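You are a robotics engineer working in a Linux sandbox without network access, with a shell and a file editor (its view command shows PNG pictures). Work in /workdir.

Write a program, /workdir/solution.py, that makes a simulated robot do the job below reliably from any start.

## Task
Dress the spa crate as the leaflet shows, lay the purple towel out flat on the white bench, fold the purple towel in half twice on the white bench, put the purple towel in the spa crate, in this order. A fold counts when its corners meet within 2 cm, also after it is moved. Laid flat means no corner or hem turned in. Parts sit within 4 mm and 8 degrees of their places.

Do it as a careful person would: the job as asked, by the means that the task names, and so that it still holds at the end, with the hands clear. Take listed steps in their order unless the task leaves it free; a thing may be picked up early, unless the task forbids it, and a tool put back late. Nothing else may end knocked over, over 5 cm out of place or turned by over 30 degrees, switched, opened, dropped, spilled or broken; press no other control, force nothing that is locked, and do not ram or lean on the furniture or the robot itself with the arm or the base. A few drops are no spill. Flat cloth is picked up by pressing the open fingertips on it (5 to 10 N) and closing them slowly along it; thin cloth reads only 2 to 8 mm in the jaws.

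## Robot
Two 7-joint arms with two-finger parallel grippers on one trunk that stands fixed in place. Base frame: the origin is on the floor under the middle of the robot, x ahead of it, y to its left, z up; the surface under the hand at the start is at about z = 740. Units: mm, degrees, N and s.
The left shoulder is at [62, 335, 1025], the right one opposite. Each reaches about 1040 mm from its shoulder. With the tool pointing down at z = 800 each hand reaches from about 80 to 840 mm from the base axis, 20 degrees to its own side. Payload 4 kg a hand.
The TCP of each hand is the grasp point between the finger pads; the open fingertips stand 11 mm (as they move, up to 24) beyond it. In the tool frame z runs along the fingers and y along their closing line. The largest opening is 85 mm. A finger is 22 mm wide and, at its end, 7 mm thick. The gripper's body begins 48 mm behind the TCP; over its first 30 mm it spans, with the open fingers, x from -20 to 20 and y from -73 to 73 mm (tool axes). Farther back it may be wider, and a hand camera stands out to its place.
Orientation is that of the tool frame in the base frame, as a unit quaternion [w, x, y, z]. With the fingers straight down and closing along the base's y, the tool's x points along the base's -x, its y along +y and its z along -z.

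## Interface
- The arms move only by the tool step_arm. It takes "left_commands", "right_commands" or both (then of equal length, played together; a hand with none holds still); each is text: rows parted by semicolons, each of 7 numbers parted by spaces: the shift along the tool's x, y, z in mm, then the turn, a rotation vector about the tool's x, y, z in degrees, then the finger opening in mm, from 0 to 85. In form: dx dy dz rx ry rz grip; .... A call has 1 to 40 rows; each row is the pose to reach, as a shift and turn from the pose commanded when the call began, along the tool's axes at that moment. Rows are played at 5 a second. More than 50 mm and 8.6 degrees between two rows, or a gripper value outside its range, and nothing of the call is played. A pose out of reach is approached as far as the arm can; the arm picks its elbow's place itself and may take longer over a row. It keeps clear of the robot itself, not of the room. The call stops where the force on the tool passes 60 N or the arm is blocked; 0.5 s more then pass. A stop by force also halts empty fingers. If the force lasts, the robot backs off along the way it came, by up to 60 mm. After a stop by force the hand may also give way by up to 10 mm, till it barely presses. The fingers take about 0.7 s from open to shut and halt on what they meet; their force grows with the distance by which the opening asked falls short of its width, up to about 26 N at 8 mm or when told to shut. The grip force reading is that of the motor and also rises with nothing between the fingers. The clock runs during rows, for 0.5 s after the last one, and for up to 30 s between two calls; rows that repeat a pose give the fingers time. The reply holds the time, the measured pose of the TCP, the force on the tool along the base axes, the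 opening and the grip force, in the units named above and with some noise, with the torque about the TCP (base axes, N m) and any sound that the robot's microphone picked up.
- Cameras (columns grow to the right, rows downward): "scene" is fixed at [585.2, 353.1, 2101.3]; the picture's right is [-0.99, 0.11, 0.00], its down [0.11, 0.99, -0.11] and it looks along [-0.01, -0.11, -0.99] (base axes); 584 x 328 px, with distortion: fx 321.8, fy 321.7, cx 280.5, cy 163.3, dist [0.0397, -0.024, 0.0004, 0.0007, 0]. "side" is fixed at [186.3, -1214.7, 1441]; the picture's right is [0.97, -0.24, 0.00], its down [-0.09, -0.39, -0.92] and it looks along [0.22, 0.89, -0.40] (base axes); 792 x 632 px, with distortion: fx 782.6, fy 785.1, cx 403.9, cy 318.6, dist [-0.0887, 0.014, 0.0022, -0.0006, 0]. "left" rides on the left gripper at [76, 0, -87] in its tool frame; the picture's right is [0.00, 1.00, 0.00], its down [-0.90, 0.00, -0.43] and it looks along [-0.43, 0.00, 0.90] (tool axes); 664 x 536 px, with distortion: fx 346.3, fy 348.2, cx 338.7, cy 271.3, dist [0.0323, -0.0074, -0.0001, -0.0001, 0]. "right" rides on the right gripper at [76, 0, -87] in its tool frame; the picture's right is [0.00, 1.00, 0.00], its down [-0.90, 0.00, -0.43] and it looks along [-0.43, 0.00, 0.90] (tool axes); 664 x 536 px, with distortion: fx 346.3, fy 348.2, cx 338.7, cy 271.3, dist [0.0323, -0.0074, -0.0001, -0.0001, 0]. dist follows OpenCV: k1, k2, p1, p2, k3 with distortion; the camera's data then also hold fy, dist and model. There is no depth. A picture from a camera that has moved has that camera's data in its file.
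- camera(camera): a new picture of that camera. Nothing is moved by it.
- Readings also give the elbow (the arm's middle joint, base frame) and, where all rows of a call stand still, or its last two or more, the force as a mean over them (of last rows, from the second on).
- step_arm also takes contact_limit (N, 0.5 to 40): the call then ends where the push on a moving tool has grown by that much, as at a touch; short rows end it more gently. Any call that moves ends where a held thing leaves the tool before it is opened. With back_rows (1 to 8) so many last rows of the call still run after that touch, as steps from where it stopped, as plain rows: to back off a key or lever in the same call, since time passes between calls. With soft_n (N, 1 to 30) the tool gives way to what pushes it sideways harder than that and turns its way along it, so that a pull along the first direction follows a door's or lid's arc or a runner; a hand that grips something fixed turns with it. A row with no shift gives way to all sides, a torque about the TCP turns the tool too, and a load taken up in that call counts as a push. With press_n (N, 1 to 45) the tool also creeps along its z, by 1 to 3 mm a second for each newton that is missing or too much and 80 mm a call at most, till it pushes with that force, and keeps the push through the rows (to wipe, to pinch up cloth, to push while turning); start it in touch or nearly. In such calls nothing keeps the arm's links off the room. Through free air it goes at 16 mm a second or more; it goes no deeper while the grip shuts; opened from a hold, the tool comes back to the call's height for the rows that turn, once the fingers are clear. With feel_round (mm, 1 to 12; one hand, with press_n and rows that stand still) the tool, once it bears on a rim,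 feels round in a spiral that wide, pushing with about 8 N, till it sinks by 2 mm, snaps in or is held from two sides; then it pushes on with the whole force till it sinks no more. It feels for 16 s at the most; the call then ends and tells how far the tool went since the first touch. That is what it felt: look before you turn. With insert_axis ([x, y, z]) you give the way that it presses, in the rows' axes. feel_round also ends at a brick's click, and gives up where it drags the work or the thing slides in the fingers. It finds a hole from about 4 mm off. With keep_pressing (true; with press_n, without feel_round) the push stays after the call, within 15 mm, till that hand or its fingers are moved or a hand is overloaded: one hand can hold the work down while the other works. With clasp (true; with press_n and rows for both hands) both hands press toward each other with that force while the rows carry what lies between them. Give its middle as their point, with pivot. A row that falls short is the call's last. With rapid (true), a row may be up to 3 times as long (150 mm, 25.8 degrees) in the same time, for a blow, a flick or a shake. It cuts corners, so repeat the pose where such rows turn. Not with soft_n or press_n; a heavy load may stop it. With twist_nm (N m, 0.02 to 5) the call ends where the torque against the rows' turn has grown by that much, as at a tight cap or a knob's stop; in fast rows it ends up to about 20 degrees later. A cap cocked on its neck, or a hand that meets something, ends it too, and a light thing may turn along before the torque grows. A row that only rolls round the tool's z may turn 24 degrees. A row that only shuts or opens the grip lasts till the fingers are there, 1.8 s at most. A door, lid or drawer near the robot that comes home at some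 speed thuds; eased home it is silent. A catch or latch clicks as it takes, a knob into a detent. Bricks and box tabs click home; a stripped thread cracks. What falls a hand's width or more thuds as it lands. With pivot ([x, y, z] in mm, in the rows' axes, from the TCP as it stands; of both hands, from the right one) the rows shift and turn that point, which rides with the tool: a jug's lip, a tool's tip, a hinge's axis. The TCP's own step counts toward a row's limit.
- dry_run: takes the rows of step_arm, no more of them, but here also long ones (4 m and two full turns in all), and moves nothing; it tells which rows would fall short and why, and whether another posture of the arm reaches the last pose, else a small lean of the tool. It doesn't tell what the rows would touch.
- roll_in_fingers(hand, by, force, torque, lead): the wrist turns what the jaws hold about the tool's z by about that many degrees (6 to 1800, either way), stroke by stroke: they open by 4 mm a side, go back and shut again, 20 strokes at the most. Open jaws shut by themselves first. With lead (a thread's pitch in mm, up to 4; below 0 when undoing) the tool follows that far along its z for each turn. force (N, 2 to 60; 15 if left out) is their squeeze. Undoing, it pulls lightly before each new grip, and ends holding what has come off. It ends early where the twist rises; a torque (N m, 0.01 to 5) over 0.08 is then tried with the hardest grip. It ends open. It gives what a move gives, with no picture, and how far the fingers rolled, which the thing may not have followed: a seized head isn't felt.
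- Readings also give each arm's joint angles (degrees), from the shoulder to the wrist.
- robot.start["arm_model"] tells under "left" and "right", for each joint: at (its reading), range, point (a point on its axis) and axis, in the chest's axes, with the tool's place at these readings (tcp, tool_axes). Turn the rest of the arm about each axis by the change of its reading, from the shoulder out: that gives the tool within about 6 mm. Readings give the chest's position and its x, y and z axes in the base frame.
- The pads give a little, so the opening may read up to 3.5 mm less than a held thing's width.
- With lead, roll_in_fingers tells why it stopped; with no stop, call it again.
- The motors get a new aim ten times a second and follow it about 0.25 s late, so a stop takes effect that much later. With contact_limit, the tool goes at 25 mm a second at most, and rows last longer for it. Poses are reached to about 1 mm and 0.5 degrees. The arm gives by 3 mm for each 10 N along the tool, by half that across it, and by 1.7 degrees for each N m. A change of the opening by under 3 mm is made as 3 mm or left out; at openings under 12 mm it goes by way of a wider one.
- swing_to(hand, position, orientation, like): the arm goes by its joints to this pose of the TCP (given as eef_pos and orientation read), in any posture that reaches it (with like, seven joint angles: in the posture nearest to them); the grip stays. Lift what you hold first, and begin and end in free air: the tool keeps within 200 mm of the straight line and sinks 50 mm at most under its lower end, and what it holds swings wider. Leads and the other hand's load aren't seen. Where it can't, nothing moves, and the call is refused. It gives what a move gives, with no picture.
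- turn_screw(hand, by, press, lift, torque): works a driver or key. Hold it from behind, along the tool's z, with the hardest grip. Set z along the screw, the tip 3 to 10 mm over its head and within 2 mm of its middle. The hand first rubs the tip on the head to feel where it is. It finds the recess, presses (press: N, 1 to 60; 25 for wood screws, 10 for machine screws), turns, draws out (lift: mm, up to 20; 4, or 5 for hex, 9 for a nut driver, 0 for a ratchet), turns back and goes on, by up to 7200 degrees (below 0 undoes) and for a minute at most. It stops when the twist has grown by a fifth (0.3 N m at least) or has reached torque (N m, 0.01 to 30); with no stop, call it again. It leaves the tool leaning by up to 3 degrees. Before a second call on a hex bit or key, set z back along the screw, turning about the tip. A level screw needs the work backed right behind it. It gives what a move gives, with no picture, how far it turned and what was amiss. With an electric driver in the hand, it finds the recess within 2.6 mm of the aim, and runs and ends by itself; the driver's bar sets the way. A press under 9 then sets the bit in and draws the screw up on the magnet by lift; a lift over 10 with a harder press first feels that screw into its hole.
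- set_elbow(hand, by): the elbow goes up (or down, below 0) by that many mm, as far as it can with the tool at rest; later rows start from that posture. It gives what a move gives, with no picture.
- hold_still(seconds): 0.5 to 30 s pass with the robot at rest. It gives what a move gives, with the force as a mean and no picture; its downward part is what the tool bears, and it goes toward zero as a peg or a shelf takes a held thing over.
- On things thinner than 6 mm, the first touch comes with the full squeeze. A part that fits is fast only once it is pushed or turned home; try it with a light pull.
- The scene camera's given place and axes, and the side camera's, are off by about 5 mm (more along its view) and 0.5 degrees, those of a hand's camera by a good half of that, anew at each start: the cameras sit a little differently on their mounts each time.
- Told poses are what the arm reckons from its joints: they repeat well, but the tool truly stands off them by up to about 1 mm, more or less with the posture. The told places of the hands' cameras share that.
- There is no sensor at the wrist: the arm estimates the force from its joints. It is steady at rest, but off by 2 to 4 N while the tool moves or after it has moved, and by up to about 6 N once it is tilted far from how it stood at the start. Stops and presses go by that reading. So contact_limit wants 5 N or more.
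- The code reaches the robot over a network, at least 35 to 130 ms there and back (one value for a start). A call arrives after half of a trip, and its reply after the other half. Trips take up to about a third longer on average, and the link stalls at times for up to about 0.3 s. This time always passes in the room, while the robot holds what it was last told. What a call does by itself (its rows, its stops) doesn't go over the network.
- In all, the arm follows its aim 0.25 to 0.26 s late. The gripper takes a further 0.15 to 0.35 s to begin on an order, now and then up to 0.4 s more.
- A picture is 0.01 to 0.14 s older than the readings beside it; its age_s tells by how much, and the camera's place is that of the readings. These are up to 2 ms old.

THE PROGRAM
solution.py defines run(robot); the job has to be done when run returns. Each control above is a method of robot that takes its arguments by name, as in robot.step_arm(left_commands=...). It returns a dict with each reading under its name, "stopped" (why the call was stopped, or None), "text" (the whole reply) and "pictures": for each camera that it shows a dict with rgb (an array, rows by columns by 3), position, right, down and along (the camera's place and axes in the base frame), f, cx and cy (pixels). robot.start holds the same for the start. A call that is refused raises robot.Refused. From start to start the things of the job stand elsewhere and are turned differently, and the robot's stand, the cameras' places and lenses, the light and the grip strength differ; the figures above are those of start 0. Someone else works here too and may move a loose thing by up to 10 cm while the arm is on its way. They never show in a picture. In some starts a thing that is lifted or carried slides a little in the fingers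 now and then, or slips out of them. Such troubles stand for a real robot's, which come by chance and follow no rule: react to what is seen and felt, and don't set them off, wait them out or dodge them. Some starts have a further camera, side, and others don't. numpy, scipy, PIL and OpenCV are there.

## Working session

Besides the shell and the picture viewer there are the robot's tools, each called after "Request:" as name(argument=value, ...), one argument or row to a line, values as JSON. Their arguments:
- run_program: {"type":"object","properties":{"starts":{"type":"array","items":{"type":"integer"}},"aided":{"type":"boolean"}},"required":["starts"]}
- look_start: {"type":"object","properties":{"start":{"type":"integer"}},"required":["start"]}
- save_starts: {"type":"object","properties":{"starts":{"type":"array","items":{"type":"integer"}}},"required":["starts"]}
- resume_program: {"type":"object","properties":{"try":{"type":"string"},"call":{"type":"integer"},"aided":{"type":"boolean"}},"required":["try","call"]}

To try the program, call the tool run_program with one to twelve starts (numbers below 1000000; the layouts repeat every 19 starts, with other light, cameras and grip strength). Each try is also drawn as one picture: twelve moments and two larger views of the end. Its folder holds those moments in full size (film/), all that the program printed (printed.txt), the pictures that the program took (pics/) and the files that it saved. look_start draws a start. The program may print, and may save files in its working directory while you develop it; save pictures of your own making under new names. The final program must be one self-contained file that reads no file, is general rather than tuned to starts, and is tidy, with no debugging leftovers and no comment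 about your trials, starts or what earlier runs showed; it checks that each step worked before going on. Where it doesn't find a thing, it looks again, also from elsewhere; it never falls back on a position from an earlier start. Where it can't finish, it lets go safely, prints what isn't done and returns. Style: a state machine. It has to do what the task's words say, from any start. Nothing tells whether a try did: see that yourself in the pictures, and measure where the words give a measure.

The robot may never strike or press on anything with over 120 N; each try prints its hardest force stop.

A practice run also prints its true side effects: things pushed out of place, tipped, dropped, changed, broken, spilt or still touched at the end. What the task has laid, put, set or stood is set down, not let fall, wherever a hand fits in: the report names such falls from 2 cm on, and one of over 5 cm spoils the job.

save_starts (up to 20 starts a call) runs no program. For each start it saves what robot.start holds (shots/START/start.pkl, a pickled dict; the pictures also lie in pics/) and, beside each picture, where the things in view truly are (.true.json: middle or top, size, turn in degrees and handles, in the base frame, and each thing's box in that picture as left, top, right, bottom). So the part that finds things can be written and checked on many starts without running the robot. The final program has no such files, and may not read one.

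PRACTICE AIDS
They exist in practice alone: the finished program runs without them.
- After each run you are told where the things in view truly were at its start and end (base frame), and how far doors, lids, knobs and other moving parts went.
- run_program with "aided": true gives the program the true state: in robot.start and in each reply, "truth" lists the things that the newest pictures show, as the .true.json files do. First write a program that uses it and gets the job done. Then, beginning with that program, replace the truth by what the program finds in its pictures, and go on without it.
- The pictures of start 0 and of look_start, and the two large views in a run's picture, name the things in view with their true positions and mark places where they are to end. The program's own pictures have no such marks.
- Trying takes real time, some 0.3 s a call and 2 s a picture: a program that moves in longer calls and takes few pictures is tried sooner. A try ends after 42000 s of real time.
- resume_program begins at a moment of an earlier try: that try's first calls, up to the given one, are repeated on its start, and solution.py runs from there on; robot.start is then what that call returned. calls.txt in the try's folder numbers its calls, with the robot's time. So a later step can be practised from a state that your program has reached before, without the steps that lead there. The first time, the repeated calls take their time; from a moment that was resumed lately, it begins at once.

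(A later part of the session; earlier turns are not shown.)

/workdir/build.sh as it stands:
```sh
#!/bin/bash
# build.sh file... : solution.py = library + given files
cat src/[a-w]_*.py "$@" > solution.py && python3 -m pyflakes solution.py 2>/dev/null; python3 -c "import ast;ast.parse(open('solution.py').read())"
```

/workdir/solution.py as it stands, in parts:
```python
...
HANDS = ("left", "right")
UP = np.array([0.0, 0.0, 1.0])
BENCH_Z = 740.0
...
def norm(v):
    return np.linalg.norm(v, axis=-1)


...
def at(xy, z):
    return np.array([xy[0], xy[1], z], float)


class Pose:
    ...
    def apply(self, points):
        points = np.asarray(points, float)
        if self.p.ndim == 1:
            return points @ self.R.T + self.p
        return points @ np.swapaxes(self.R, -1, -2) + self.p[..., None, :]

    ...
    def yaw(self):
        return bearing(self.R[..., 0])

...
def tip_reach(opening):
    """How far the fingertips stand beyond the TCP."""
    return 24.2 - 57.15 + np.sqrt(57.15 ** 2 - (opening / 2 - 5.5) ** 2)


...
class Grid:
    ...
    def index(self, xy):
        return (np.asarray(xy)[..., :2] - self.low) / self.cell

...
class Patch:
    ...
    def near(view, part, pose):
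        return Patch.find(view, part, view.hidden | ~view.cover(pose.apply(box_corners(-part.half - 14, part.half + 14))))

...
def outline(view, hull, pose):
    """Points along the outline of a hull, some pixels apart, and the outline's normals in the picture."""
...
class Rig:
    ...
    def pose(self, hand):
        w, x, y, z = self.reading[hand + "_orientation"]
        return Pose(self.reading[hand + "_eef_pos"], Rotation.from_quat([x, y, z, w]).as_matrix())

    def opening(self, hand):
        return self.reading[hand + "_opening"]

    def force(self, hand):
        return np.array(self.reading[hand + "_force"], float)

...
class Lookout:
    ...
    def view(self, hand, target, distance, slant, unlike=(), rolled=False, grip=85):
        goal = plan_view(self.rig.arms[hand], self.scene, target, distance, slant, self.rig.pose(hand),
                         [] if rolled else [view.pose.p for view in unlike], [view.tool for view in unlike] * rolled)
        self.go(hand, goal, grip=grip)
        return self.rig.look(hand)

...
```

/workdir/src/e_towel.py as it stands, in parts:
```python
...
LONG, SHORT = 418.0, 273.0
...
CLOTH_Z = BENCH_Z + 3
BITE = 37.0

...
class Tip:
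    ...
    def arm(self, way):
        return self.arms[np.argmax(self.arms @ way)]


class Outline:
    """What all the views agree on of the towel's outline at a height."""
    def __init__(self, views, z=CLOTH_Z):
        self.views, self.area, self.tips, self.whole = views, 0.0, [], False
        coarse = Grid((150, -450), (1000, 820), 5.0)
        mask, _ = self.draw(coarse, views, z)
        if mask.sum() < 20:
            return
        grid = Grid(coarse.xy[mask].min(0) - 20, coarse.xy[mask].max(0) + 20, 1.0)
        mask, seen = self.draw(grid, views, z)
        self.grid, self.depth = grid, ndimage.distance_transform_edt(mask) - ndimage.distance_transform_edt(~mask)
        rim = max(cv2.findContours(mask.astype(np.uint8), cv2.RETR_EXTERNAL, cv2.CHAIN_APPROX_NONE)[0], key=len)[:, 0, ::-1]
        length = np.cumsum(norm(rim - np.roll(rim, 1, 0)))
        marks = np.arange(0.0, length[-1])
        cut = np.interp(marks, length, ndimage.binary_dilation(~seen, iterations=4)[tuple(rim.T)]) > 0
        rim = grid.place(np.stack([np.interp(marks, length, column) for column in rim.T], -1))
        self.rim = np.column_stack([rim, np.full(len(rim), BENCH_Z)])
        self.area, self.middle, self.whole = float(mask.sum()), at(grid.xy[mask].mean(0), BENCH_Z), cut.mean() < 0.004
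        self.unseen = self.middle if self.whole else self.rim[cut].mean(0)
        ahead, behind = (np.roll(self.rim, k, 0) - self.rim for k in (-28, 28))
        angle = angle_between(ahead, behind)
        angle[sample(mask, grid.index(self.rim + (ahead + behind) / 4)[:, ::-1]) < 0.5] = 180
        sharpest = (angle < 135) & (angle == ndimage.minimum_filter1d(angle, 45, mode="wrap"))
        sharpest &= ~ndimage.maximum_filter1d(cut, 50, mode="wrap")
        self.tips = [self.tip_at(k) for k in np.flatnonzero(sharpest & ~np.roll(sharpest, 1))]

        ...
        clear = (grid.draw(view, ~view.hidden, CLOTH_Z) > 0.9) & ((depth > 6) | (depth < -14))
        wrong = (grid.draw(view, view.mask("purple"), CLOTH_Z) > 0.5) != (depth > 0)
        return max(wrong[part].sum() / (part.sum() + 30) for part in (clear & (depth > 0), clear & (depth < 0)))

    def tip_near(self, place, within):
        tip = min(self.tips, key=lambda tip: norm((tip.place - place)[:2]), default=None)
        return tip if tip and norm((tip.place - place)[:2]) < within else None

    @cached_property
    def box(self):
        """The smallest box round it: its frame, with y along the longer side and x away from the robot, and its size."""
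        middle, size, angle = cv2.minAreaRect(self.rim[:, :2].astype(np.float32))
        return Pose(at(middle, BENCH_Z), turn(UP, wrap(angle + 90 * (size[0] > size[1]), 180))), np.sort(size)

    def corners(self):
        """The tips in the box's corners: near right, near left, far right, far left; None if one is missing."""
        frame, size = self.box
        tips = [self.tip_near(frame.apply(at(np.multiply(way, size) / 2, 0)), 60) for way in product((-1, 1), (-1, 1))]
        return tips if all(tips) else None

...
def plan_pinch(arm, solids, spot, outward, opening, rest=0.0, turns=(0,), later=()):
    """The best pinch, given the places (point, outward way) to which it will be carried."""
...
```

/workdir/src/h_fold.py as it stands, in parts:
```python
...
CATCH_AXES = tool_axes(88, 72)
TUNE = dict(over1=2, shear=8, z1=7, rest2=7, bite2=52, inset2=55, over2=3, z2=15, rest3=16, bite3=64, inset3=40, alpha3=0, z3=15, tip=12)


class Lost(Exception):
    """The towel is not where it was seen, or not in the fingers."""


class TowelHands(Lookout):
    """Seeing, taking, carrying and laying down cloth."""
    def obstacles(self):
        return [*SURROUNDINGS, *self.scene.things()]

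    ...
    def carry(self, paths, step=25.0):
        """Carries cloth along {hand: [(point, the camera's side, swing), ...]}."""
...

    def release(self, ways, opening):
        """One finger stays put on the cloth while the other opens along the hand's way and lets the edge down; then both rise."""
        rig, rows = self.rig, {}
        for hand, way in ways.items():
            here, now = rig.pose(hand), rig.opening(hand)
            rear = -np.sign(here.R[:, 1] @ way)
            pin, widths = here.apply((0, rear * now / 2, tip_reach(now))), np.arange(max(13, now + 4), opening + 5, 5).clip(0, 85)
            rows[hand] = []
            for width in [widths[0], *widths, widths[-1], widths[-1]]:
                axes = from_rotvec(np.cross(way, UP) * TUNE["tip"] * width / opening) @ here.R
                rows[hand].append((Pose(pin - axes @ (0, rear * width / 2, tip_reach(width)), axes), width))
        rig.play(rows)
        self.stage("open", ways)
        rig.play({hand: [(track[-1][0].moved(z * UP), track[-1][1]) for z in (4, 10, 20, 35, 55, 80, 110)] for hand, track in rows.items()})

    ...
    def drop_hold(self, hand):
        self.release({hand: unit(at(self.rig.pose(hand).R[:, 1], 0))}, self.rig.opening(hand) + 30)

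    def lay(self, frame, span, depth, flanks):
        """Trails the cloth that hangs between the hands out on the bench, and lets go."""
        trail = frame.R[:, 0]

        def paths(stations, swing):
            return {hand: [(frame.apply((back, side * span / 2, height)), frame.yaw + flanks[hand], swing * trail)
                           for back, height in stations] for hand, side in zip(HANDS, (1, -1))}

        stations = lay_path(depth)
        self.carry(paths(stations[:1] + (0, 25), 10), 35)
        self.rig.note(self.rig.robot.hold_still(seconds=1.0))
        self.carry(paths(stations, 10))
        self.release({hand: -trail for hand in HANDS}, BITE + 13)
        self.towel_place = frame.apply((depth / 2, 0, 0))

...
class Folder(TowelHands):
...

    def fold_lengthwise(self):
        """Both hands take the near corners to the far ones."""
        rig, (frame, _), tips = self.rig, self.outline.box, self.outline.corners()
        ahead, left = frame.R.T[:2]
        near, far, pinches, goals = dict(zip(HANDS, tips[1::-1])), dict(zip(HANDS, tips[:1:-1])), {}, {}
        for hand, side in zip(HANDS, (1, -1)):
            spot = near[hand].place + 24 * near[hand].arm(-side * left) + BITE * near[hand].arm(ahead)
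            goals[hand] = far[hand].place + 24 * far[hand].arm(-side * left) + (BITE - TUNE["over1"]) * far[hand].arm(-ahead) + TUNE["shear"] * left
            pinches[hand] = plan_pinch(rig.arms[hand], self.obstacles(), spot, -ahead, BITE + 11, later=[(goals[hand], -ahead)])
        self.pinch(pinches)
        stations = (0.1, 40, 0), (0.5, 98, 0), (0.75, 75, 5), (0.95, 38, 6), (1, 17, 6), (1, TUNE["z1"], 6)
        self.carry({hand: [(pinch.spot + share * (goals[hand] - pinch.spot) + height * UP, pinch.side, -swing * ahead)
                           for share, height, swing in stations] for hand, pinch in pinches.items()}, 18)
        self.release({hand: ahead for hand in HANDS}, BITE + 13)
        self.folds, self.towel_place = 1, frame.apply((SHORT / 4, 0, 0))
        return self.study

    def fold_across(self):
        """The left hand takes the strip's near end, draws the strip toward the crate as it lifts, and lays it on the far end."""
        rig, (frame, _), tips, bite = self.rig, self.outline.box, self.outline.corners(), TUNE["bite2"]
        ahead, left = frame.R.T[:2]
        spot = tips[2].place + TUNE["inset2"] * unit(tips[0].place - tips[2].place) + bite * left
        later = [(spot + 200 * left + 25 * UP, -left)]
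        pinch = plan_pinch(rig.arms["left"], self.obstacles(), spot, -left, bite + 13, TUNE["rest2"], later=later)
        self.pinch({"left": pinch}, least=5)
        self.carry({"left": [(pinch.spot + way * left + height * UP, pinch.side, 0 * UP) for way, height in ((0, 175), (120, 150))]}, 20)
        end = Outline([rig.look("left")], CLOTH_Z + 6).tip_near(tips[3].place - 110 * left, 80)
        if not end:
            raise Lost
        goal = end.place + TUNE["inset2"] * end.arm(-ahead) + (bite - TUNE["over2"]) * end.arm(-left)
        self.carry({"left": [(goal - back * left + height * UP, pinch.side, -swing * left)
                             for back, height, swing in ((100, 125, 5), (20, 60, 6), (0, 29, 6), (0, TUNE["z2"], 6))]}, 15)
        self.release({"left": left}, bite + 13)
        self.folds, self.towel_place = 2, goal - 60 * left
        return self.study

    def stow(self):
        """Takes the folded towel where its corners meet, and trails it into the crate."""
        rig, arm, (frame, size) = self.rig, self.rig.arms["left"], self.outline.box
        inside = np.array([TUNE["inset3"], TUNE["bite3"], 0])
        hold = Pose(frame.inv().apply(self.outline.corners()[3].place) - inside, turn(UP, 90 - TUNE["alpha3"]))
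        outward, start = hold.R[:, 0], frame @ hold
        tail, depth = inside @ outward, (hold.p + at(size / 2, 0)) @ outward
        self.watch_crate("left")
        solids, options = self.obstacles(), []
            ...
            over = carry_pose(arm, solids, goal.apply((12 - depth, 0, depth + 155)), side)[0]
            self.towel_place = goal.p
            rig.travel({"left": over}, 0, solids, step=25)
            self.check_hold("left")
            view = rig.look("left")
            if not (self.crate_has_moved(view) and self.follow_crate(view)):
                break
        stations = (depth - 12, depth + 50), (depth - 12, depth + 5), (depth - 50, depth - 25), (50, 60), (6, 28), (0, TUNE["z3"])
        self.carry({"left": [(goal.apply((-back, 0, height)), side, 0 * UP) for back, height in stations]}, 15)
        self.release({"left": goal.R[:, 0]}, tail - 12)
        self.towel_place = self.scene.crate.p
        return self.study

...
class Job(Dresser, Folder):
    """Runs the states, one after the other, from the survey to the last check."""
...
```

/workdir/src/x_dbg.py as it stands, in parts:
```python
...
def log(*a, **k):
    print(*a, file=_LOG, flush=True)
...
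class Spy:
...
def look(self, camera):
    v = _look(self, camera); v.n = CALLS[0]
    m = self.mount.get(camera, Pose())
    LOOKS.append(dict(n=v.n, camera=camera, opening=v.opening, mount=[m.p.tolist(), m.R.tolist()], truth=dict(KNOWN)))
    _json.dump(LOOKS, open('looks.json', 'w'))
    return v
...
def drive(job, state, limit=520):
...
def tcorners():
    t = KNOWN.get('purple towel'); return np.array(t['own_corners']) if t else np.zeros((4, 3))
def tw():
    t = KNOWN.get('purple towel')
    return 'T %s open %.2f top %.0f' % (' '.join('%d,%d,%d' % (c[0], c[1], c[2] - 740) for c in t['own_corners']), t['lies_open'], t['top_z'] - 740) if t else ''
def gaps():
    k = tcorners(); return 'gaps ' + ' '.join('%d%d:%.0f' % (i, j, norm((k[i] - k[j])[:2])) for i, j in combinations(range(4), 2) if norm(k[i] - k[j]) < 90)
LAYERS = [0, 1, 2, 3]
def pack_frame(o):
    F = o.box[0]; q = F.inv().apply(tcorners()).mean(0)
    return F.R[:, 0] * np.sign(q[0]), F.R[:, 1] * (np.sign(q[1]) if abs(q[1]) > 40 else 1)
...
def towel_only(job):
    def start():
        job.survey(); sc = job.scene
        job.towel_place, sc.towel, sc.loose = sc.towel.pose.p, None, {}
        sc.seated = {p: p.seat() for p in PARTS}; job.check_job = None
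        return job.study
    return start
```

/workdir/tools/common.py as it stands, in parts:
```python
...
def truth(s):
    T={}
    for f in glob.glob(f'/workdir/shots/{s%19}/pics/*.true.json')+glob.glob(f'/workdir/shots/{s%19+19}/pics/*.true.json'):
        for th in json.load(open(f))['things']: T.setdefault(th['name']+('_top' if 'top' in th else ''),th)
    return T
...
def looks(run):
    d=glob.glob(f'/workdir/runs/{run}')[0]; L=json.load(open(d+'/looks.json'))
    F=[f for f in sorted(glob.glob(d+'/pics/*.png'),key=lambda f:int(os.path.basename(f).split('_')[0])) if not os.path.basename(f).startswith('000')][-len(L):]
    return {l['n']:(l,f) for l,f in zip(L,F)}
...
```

View /workdir/work/a.png

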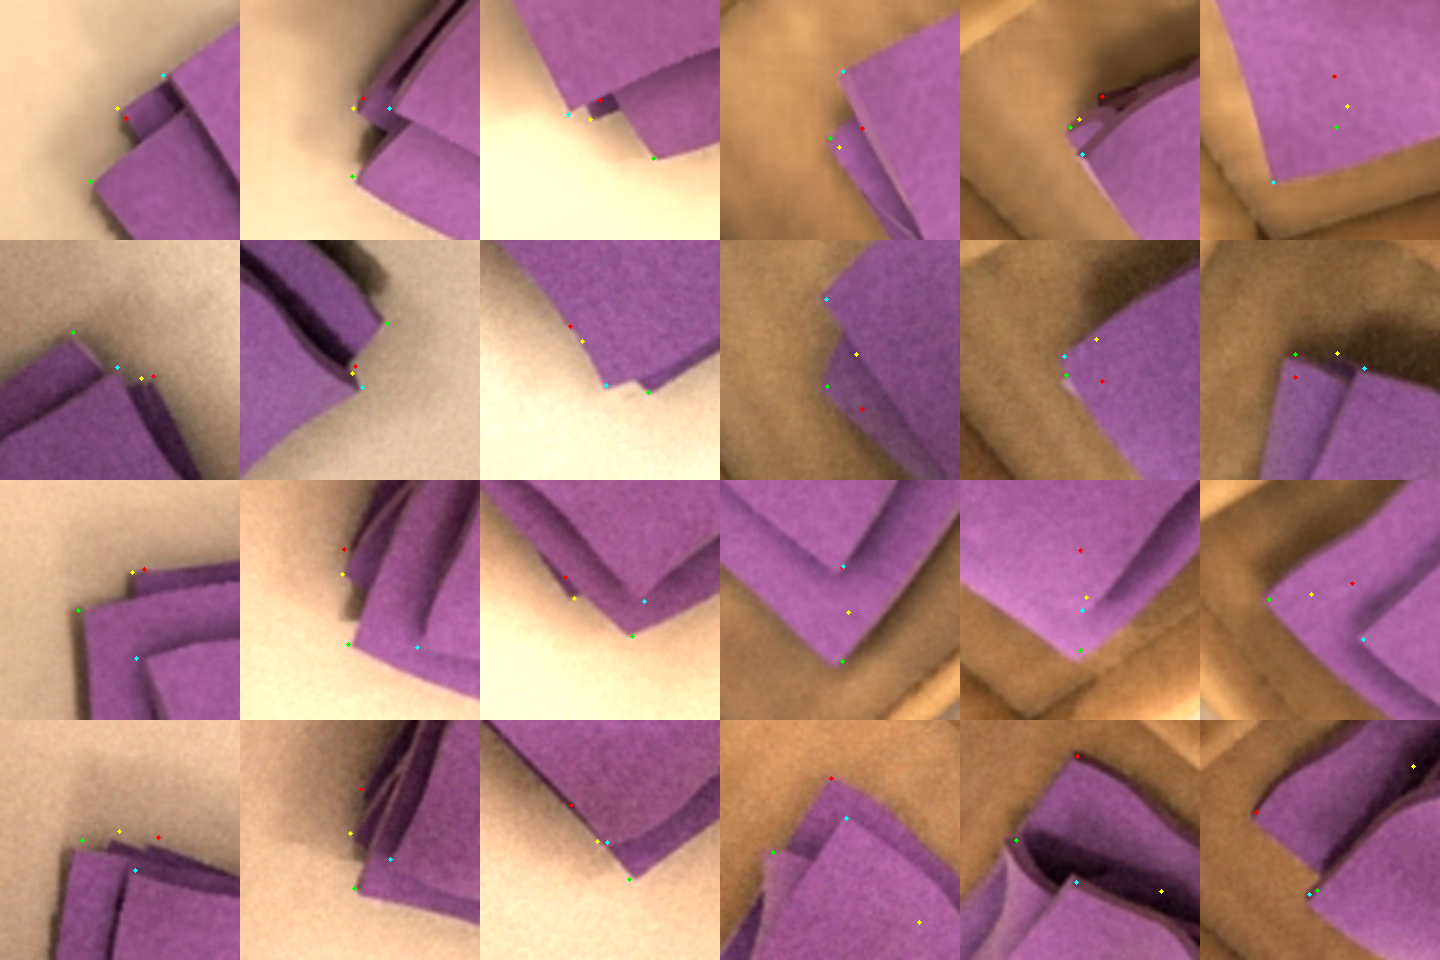

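```bash
cd /workdir; python3 - <<'E'
p='src/e_towel.py'; s=open(p).read()
s=s.replace("""        self.unseen = self.middle if self.whole else self.rim[cut].mean(0)
""","""        self.seen_rim, self.unseen = self.rim[~cut], self.middle if self.whole else self.rim[cut].mean(0)
""")
s=s.replace("""    @cached_property
    def box(self):""","""    def square_corner(self, near, outs, within):
        \"\"\"Where the two edges meet that face in the two ways `outs`, also if layers make the corner stepped; or None.\"\"\"
        local = (self.seen_rim - near) @ np.transpose(outs) if self.area else np.zeros((0, 2))
        local = local[np.abs(local).max(1) < within + 40]
        if len(local) < 40:
            return None
        back = local[local.sum(1).argmax()] - local
        edges = [local[(np.abs(back[:, 1 - k] - 22) < 14) & (back[:, k] < 7 + 0.0 * k), k] for k in (0, 1)]
        if min(map(len, edges)) < 8:
            return None
        shift = np.array([np.percentile(edge, 65) for edge in edges])
        return at(near + shift @ outs, BENCH_Z) if norm(shift) < within else None

    @cached_property
    def box(self):""").replace(" + 0.0 * k","")
open(p,'w').write(s)
p='src/h_fold.py'; s=open(p).read()
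s=s.replace(s[s.index("TUNE = dict"):s.index("class Lost")],"TUNE = dict(open1=48, flap1=27, shear=11, lean1=22, z1=6, rest2=7, bite2=52, inset2=55, flap2=55, lean2=20, z2=15, rest3=16, bite3=64, inset3=40, alpha3=0, z3=15, lean3=0, tip3=12)\n\n\n")
s=s.replace("def release(self, ways, opening):","def release(self, ways, opening, tip=0.0):").replace('TUNE["tip"] * width','tip * width')
s=s.replace("self.rig.opening(hand) + 30)","self.rig.opening(hand) + 30, 12)").replace("for hand in HANDS}, BITE + 13)\n        self.towel_place = frame.apply((depth / 2","for hand in HANDS}, BITE + 13, 12)\n        self.towel_place = frame.apply((depth / 2")
a,b=s.index("    def fold_lengthwise"),s.index("    def stow")
s=s[:a]+'''    def fold_lengthwise(self):
        """Both hands take the near corners to the far ones."""
        rig, (frame, _), tips = self.rig, self.outline.box, self.outline.corners()
        ahead, left = frame.R.T[:2]
        near, self.under, pinches = dict(zip(HANDS, tips[1::-1])), dict(zip(HANDS, (tip.place for tip in tips[:1:-1]))), {}
        for hand, side in zip(HANDS, (1, -1)):
            spot = near[hand].place + INSET * near[hand].arm(-side * left) + BITE * near[hand].arm(ahead)
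            pinches[hand] = plan_pinch(rig.arms[hand], self.obstacles(), spot, -ahead, TUNE["open1"], later=[(spot + 205 * ahead, -ahead)])
        self.pinch(pinches)
        self.carry({hand: [(pinch.spot + way * ahead + height * UP, pinch.side, 0 * UP) for way, height in ((22, 40), (100, 90), (145, 74))]
                    for hand, pinch in pinches.items()}, 18)
        for hand, side in zip(HANDS, (1, -1)):
            seen = Outline([rig.look(hand)]).square_corner(self.under[hand], (ahead, side * left), 35)
            self.under[hand] = self.under[hand] if seen is None else seen
        self.close_fold(pinches, ahead, left, TUNE["flap1"])
        self.folds, self.towel_place = 1, frame.apply((SHORT / 4, 0, 0))
        return self.study

    def close_fold(self, pinches, ahead, left, flap):
        """Lays the held corners on those of the lower half."""
        stations = (12, 38, 0.6), (0, 17, 1), (0, TUNE["z1"], 1)
        goals = {hand: self.under[hand] + (TUNE["shear"] - side * INSET) * left - flap * ahead for hand, side in zip(HANDS, (1, -1))}
        self.carry({hand: [(goals[hand] - back * ahead + height * UP, pinch.side, share * TUNE["lean1"] * ahead) for back, height, share in stations]
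                    for hand, pinch in pinches.items()}, 18)
        self.release({hand: ahead for hand in HANDS}, 44)

    def fold_across(self):
        """The left hand takes the strip's near end, draws the strip toward the crate as it lifts, and lays it on the far end."""
        rig, (frame, _), tips, bite = self.rig, self.outline.box, self.outline.corners(), TUNE["bite2"]
        ahead, left = frame.R.T[:2]
        corner = self.outline.square_corner(tips[2].place, (ahead, -left), 40)
        spot = (tips[2].place if corner is None else corner) - TUNE["inset2"] * ahead + bite * left
        later = [(spot + 200 * left + 25 * UP, -left)]
        pinch = plan_pinch(rig.arms["left"], self.obstacles(), spot, -left, bite + 13, TUNE["rest2"], later=later)
        self.pinch({"left": pinch}, least=5)
        self.carry({"left": [(pinch.spot + way * left + height * UP, pinch.side, 0 * UP) for way, height in ((0, 175), (120, 150))]}, 20)
        end = Outline([rig.look("left")], CLOTH_Z + 6).square_corner(tips[3].place - 110 * left, (ahead, left), 70)
        if end is None:
            raise Lost
        goal = end - TUNE["inset2"] * ahead - TUNE["flap2"] * left
        self.carry({"left": [(goal - back * left + height * UP, pinch.side, share * TUNE["lean2"] * left)
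                             for back, height, share in ((100, 125, 0), (20, 60, 0.6), (0, 29, 1), (0, TUNE["z2"], 1))]}, 15)
        self.release({"left": left}, bite + 13)
        self.folds, self.towel_place = 2, goal - 60 * left
        return self.study

'''+s[b:]
s=s.replace('''[(goal.apply((-back, 0, height)), side, 0 * UP) for back, height in stations]}, 15)
        self.release({"left": goal.R[:, 0]}, tail - 12)''','''[(goal.apply((-back, 0, height)), side, TUNE["lean3"] * (back < 51) * goal.R[:, 0]) for back, height in stations]}, 15)
        self.release({"left": goal.R[:, 0]}, tail - 12, TUNE["tip3"])''')
open(p,'w').write(s)
p='src/e_towel.py'; s=open(p).read(); s=s.replace("BITE = 37.0","BITE, INSET = 37.0, 24.0"); open(p,'w').write(s)
p='src/x_dbg.py'; s=open(p).read()
s+='''
STAGE = [None]
def stage(self, name, ways):
    if not STAGE[0]: return
    out = []
    for hand, way in ways.items():
        n = self.rig.look(hand).n; k = tcorners()[LAYERS]; tip = self.rig.pose(hand).apply(tip_reach(self.rig.opening(hand)) * UP)
        way = STAGE[0][0]; side = np.cross(UP, way)
        if name in ('open', 'gone'): tip = STAGE[0][1][hand + 'tip']
        STAGE[0][1][hand + 'tip'] = tip
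        out.append('%s#%d o%.1f f%.0f ' % (hand[0], n, self.rig.opening(hand), self.rig.force(hand)[2]) + ' '.join('(%.0f,%.0f,%.0f)' % ((k[i] - tip) @ way, (k[i] - tip) @ side, k[i][2] - tip[2]) for i in STAGE[0][1][hand]))
    log('    stage', name, *out)
TowelHands.stage = stage
_p2, _r2 = TowelHands.pinch, TowelHands.release
def pinch2(self, pinches, **k):
    _p2(self, pinches, **k); self.stage('held', pinches)
def release2(self, ways, *a):
    self.stage('goal', ways); _r2(self, ways, *a); self.stage('gone', ways)
TowelHands.pinch, TowelHands.release = pinch2, release2
def close_views(job, points, slants=(0,)):
    ns = []
    for p in points:
        views = []
        for slant in slants: views.append(job.view('left', at(p, 748), 265, slant, views[1:])); ns.append(views[-1].n)
    log('    close', ns)
_sq = Outline.square_corner
def square_corner(self, near, outs, within):
    r = _sq(self, near, outs, within); k = tcorners(); k = k[(k[:, 2] < 768) & (norm((k - near)[:, :2]) < 90)]
    log('    square #%d' % self.views[-1].n, None if r is None else 'shift %s err %s' % (((r - near) @ np.transpose(outs)).round(), ((r - k) @ np.transpose(outs)).round().tolist())); return r
Outline.square_corner = square_corner
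'''
open(p,'w').write(s)
E
cat > exp.py <<'E'
def run(robot):
    K = [1, 4, 3, 5, 6, 8, 9, 11, 12, 14, 17, 18].index(START)
    job = Job(Spy(robot)); N = Counter(); rig = job.rig
    f1, f2, f3 = job.fold_lengthwise, job.fold_across, job.stow
    def staged(f, way, **layers):
        STAGE[0] = way, layers
        try: return f()
        finally: STAGE[0] = None
    def fold_lengthwise():
        n = K + N['f1']; N['f1'] += 1; N['a1'] = 0
        TUNE['open1'], TUNE['flap1'] = ((48, 27), (31, 34))[n % 2]; TUNE['lean1'] = (16, 28)[n // 2 % 2]; log('TUNE', TUNE['open1'], TUNE['lean1'])
        return staged(f1, job.outline.box[0].R[:, 0], left=[1, 0], right=[2, 3])
    def top_pinches(ahead, left, k, opening):
        spots = {h: at(k[i] - 24 * s * left - BITE * ahead, 748) for h, i, s in (('left', 1, 1), ('right', 2, -1))}
        return {h: plan_pinch(rig.arms[h], job.obstacles(), p, ahead, opening) for h, p in spots.items()}
    def adjust1():
        N['a1'] += 1; ahead, left = job.outline.box[0].R.T[:2]; k = tcorners()[LAYERS]
        pinches = top_pinches(ahead, left, k, 48); log('  ADJ1 z 8 high 1'); job.under = dict(left=at(k[0], 740), right=at(k[3], 740))
        def act():
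            job.pinch(pinches)
            job.carry({h: [(at(p.spot - 45 * ahead, 812), p.side, 0 * UP)] for h, p in pinches.items()}, 18)
            job.close_fold(pinches, ahead, left, 29)
        staged(act, ahead, left=[1, 0], right=[2, 3])
        return job.study
    def unfold1():
        N['u'] += 1; ahead, left = job.outline.box[0].R.T[:2]; k = tcorners()[LAYERS]
        pinches = top_pinches(ahead, left, k, 48); job.pinch(pinches)
        if max(map(rig.opening, HANDS)) > 6.5: log('  two layers'); N['u'] -= 0.6; raise Lost
        job.carry({h: [(at(p.spot, 740) - b * ahead + u * UP, p.side, sw * ahead) for b, u, sw in ((20, 40, 0), (100, 92, 0), (150, 75, 5), (200, 38, 6), (213, 17, 6), (213, 4, 6))] for h, p in pinches.items()}, 18)
        job.release({h: -ahead for h in HANDS}, BITE + 13, 12); job.folds = 0
        return job.study
    def fold_across():
        k = tcorners()[LAYERS]; ahead, left = job.outline.box[0].R.T[:2]
        close_views(job, (k[0], k[3]))
        e = max(norm((k[1] - k[0] - 7 * left)[:2]), norm((k[2] - k[3] - 13 * left)[:2]))
        if N['u'] < 2.5 and rig.robot.t < 410: return unfold1
        if N['a1'] < 2 and e > 8 and rig.robot.t < 540: return adjust1
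        TUNE['lean2'] = (14, 26)[K % 2]; log('TUNE', TUNE['lean2'])
        return staged(f2, left, left=[2, 3, 1, 0])
    def tune3():
        TUNE['lean3'], TUNE['tip3'], TUNE['z3'] = ((18, 0, 13), (-15, 15, 10), (0, 12, 22))[(K + N['s']) % 3]; log('TUNE', TUNE['lean3'], TUNE['tip3'], TUNE['z3'])
    def bench_stow():
        tune3(); N['s'] += 1; x, y = pack_frame(job.outline); F, size = job.outline.box; c = job.outline.square_corner(job.outline.corners()[3].place, (x, y), 40)
        c = job.outline.corners()[3].place if c is None else c; spot = c - 40 * x - 64 * y; depth = size[1] - 64
        p = plan_pinch(rig.arms['left'], job.obstacles(), spot, y, 77, 16)
        def act():
            job.pinch({'left': p}, least=9)
            job.carry({'left': [(spot + (70 - depth) * y + (depth + m) * UP, p.side, 0 * UP) for m in (0, 110)]}, 20)
            st = (depth - 12, depth + 50), (depth - 12, depth + 5), (depth - 50, depth - 25), (50, 60), (6, 28), (0, TUNE['z3'])
            job.carry({'left': [(spot - b * y + h * UP, p.side, TUNE['lean3'] * (b < 51) * y) for b, h in st]}, 15)
            job.release({'left': y}, 52, TUNE['tip3'])
        staged(act, y, left=[0, 1, 2, 3])
        return job.study
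    def stow():
        close_views(job, [tcorners().mean(0)], (0, 35))
        if N['s'] < 3 and rig.robot.t < 650: return bench_stow
        tune3()
        return f3()
    def done():
        close_views(job, [tcorners().mean(0)], (0, 35))
    job.fold_lengthwise, job.fold_across, job.stow, job.check_stowed = fold_lengthwise, fold_across, stow, done
    drive(job, towel_only(job), 730); log('END t=%.0f' % job.rig.robot.t, tw(), gaps())
E
./build.sh src/x_dbg.py exp.py; python3 -c "import ast;ast.parse(open('solution.py').read())"; tail -12 runs/023_start8/log.txt | head -6 | cut -c1-220; python3 - <<'E'
exec(open('/workdir/tools/common.py').read())
for s,n in ((1,193),(3,281),(5,252),(6,277),(9,272),(11,226),(12,273),(14,204),(17,202),(18,209)):
    run='023_start%d'%s; v=look(run,n); k=np.array(v.truth['purple towel']['own_corners']); low=k[np.argsort(k[:,2])[:2]]
    N=[m for m in sorted(looks(run)) if m<n]; F=Outline([look(run,m) for m in N[-6:-4]]).box[0]; outs=F.R.T[:2]
    r=Outline([v],CLOTH_Z+6).square_corner(low[0]+(10,20,0),outs,70); print(s,F.yaw.round(),None if r is None else ((r-low)@outs.T).round().tolist())
E
```

```text
lay_out #48 t=136 real=644  
  lay at [333. 493.] -7
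  release #51 [('l', array([360., 721., 749.]), 4.0, array([ 2., -1.,  5.])), ('r', array([307., 266., 744.]), 42.0, array([1., 0., 1.]))]
    REFUSED step_arm row 1 steps farther than a row can; nothing moved
1 -8.0 [[2.0, 2.0], [0.0, 2.0]]
3 -1.0 [[-2.0, 7.0], [1.0, 7.0]]
5 5.0 [[-0.0, 8.0], [-1.0, 7.0]]
6 8.0 [[9.0, -2.0], [-3.0, 10.0]]
9 8.0 [[4.0, 6.0], [-4.0, 15.0]]
11 0.0 [[-0.0, 14.0], [9.0, 14.0]]
12 -5.0 [[1.0, 16.0], [10.0, 10.0]]
14 1.0 [[-0.0, 16.0], [13.0, 12.0]]
17 1.0 [[-3.0, 8.0], [-0.0, 5.0]]
18 6.0 [[1.0, 7.0], [2.0, 4.0]]
```

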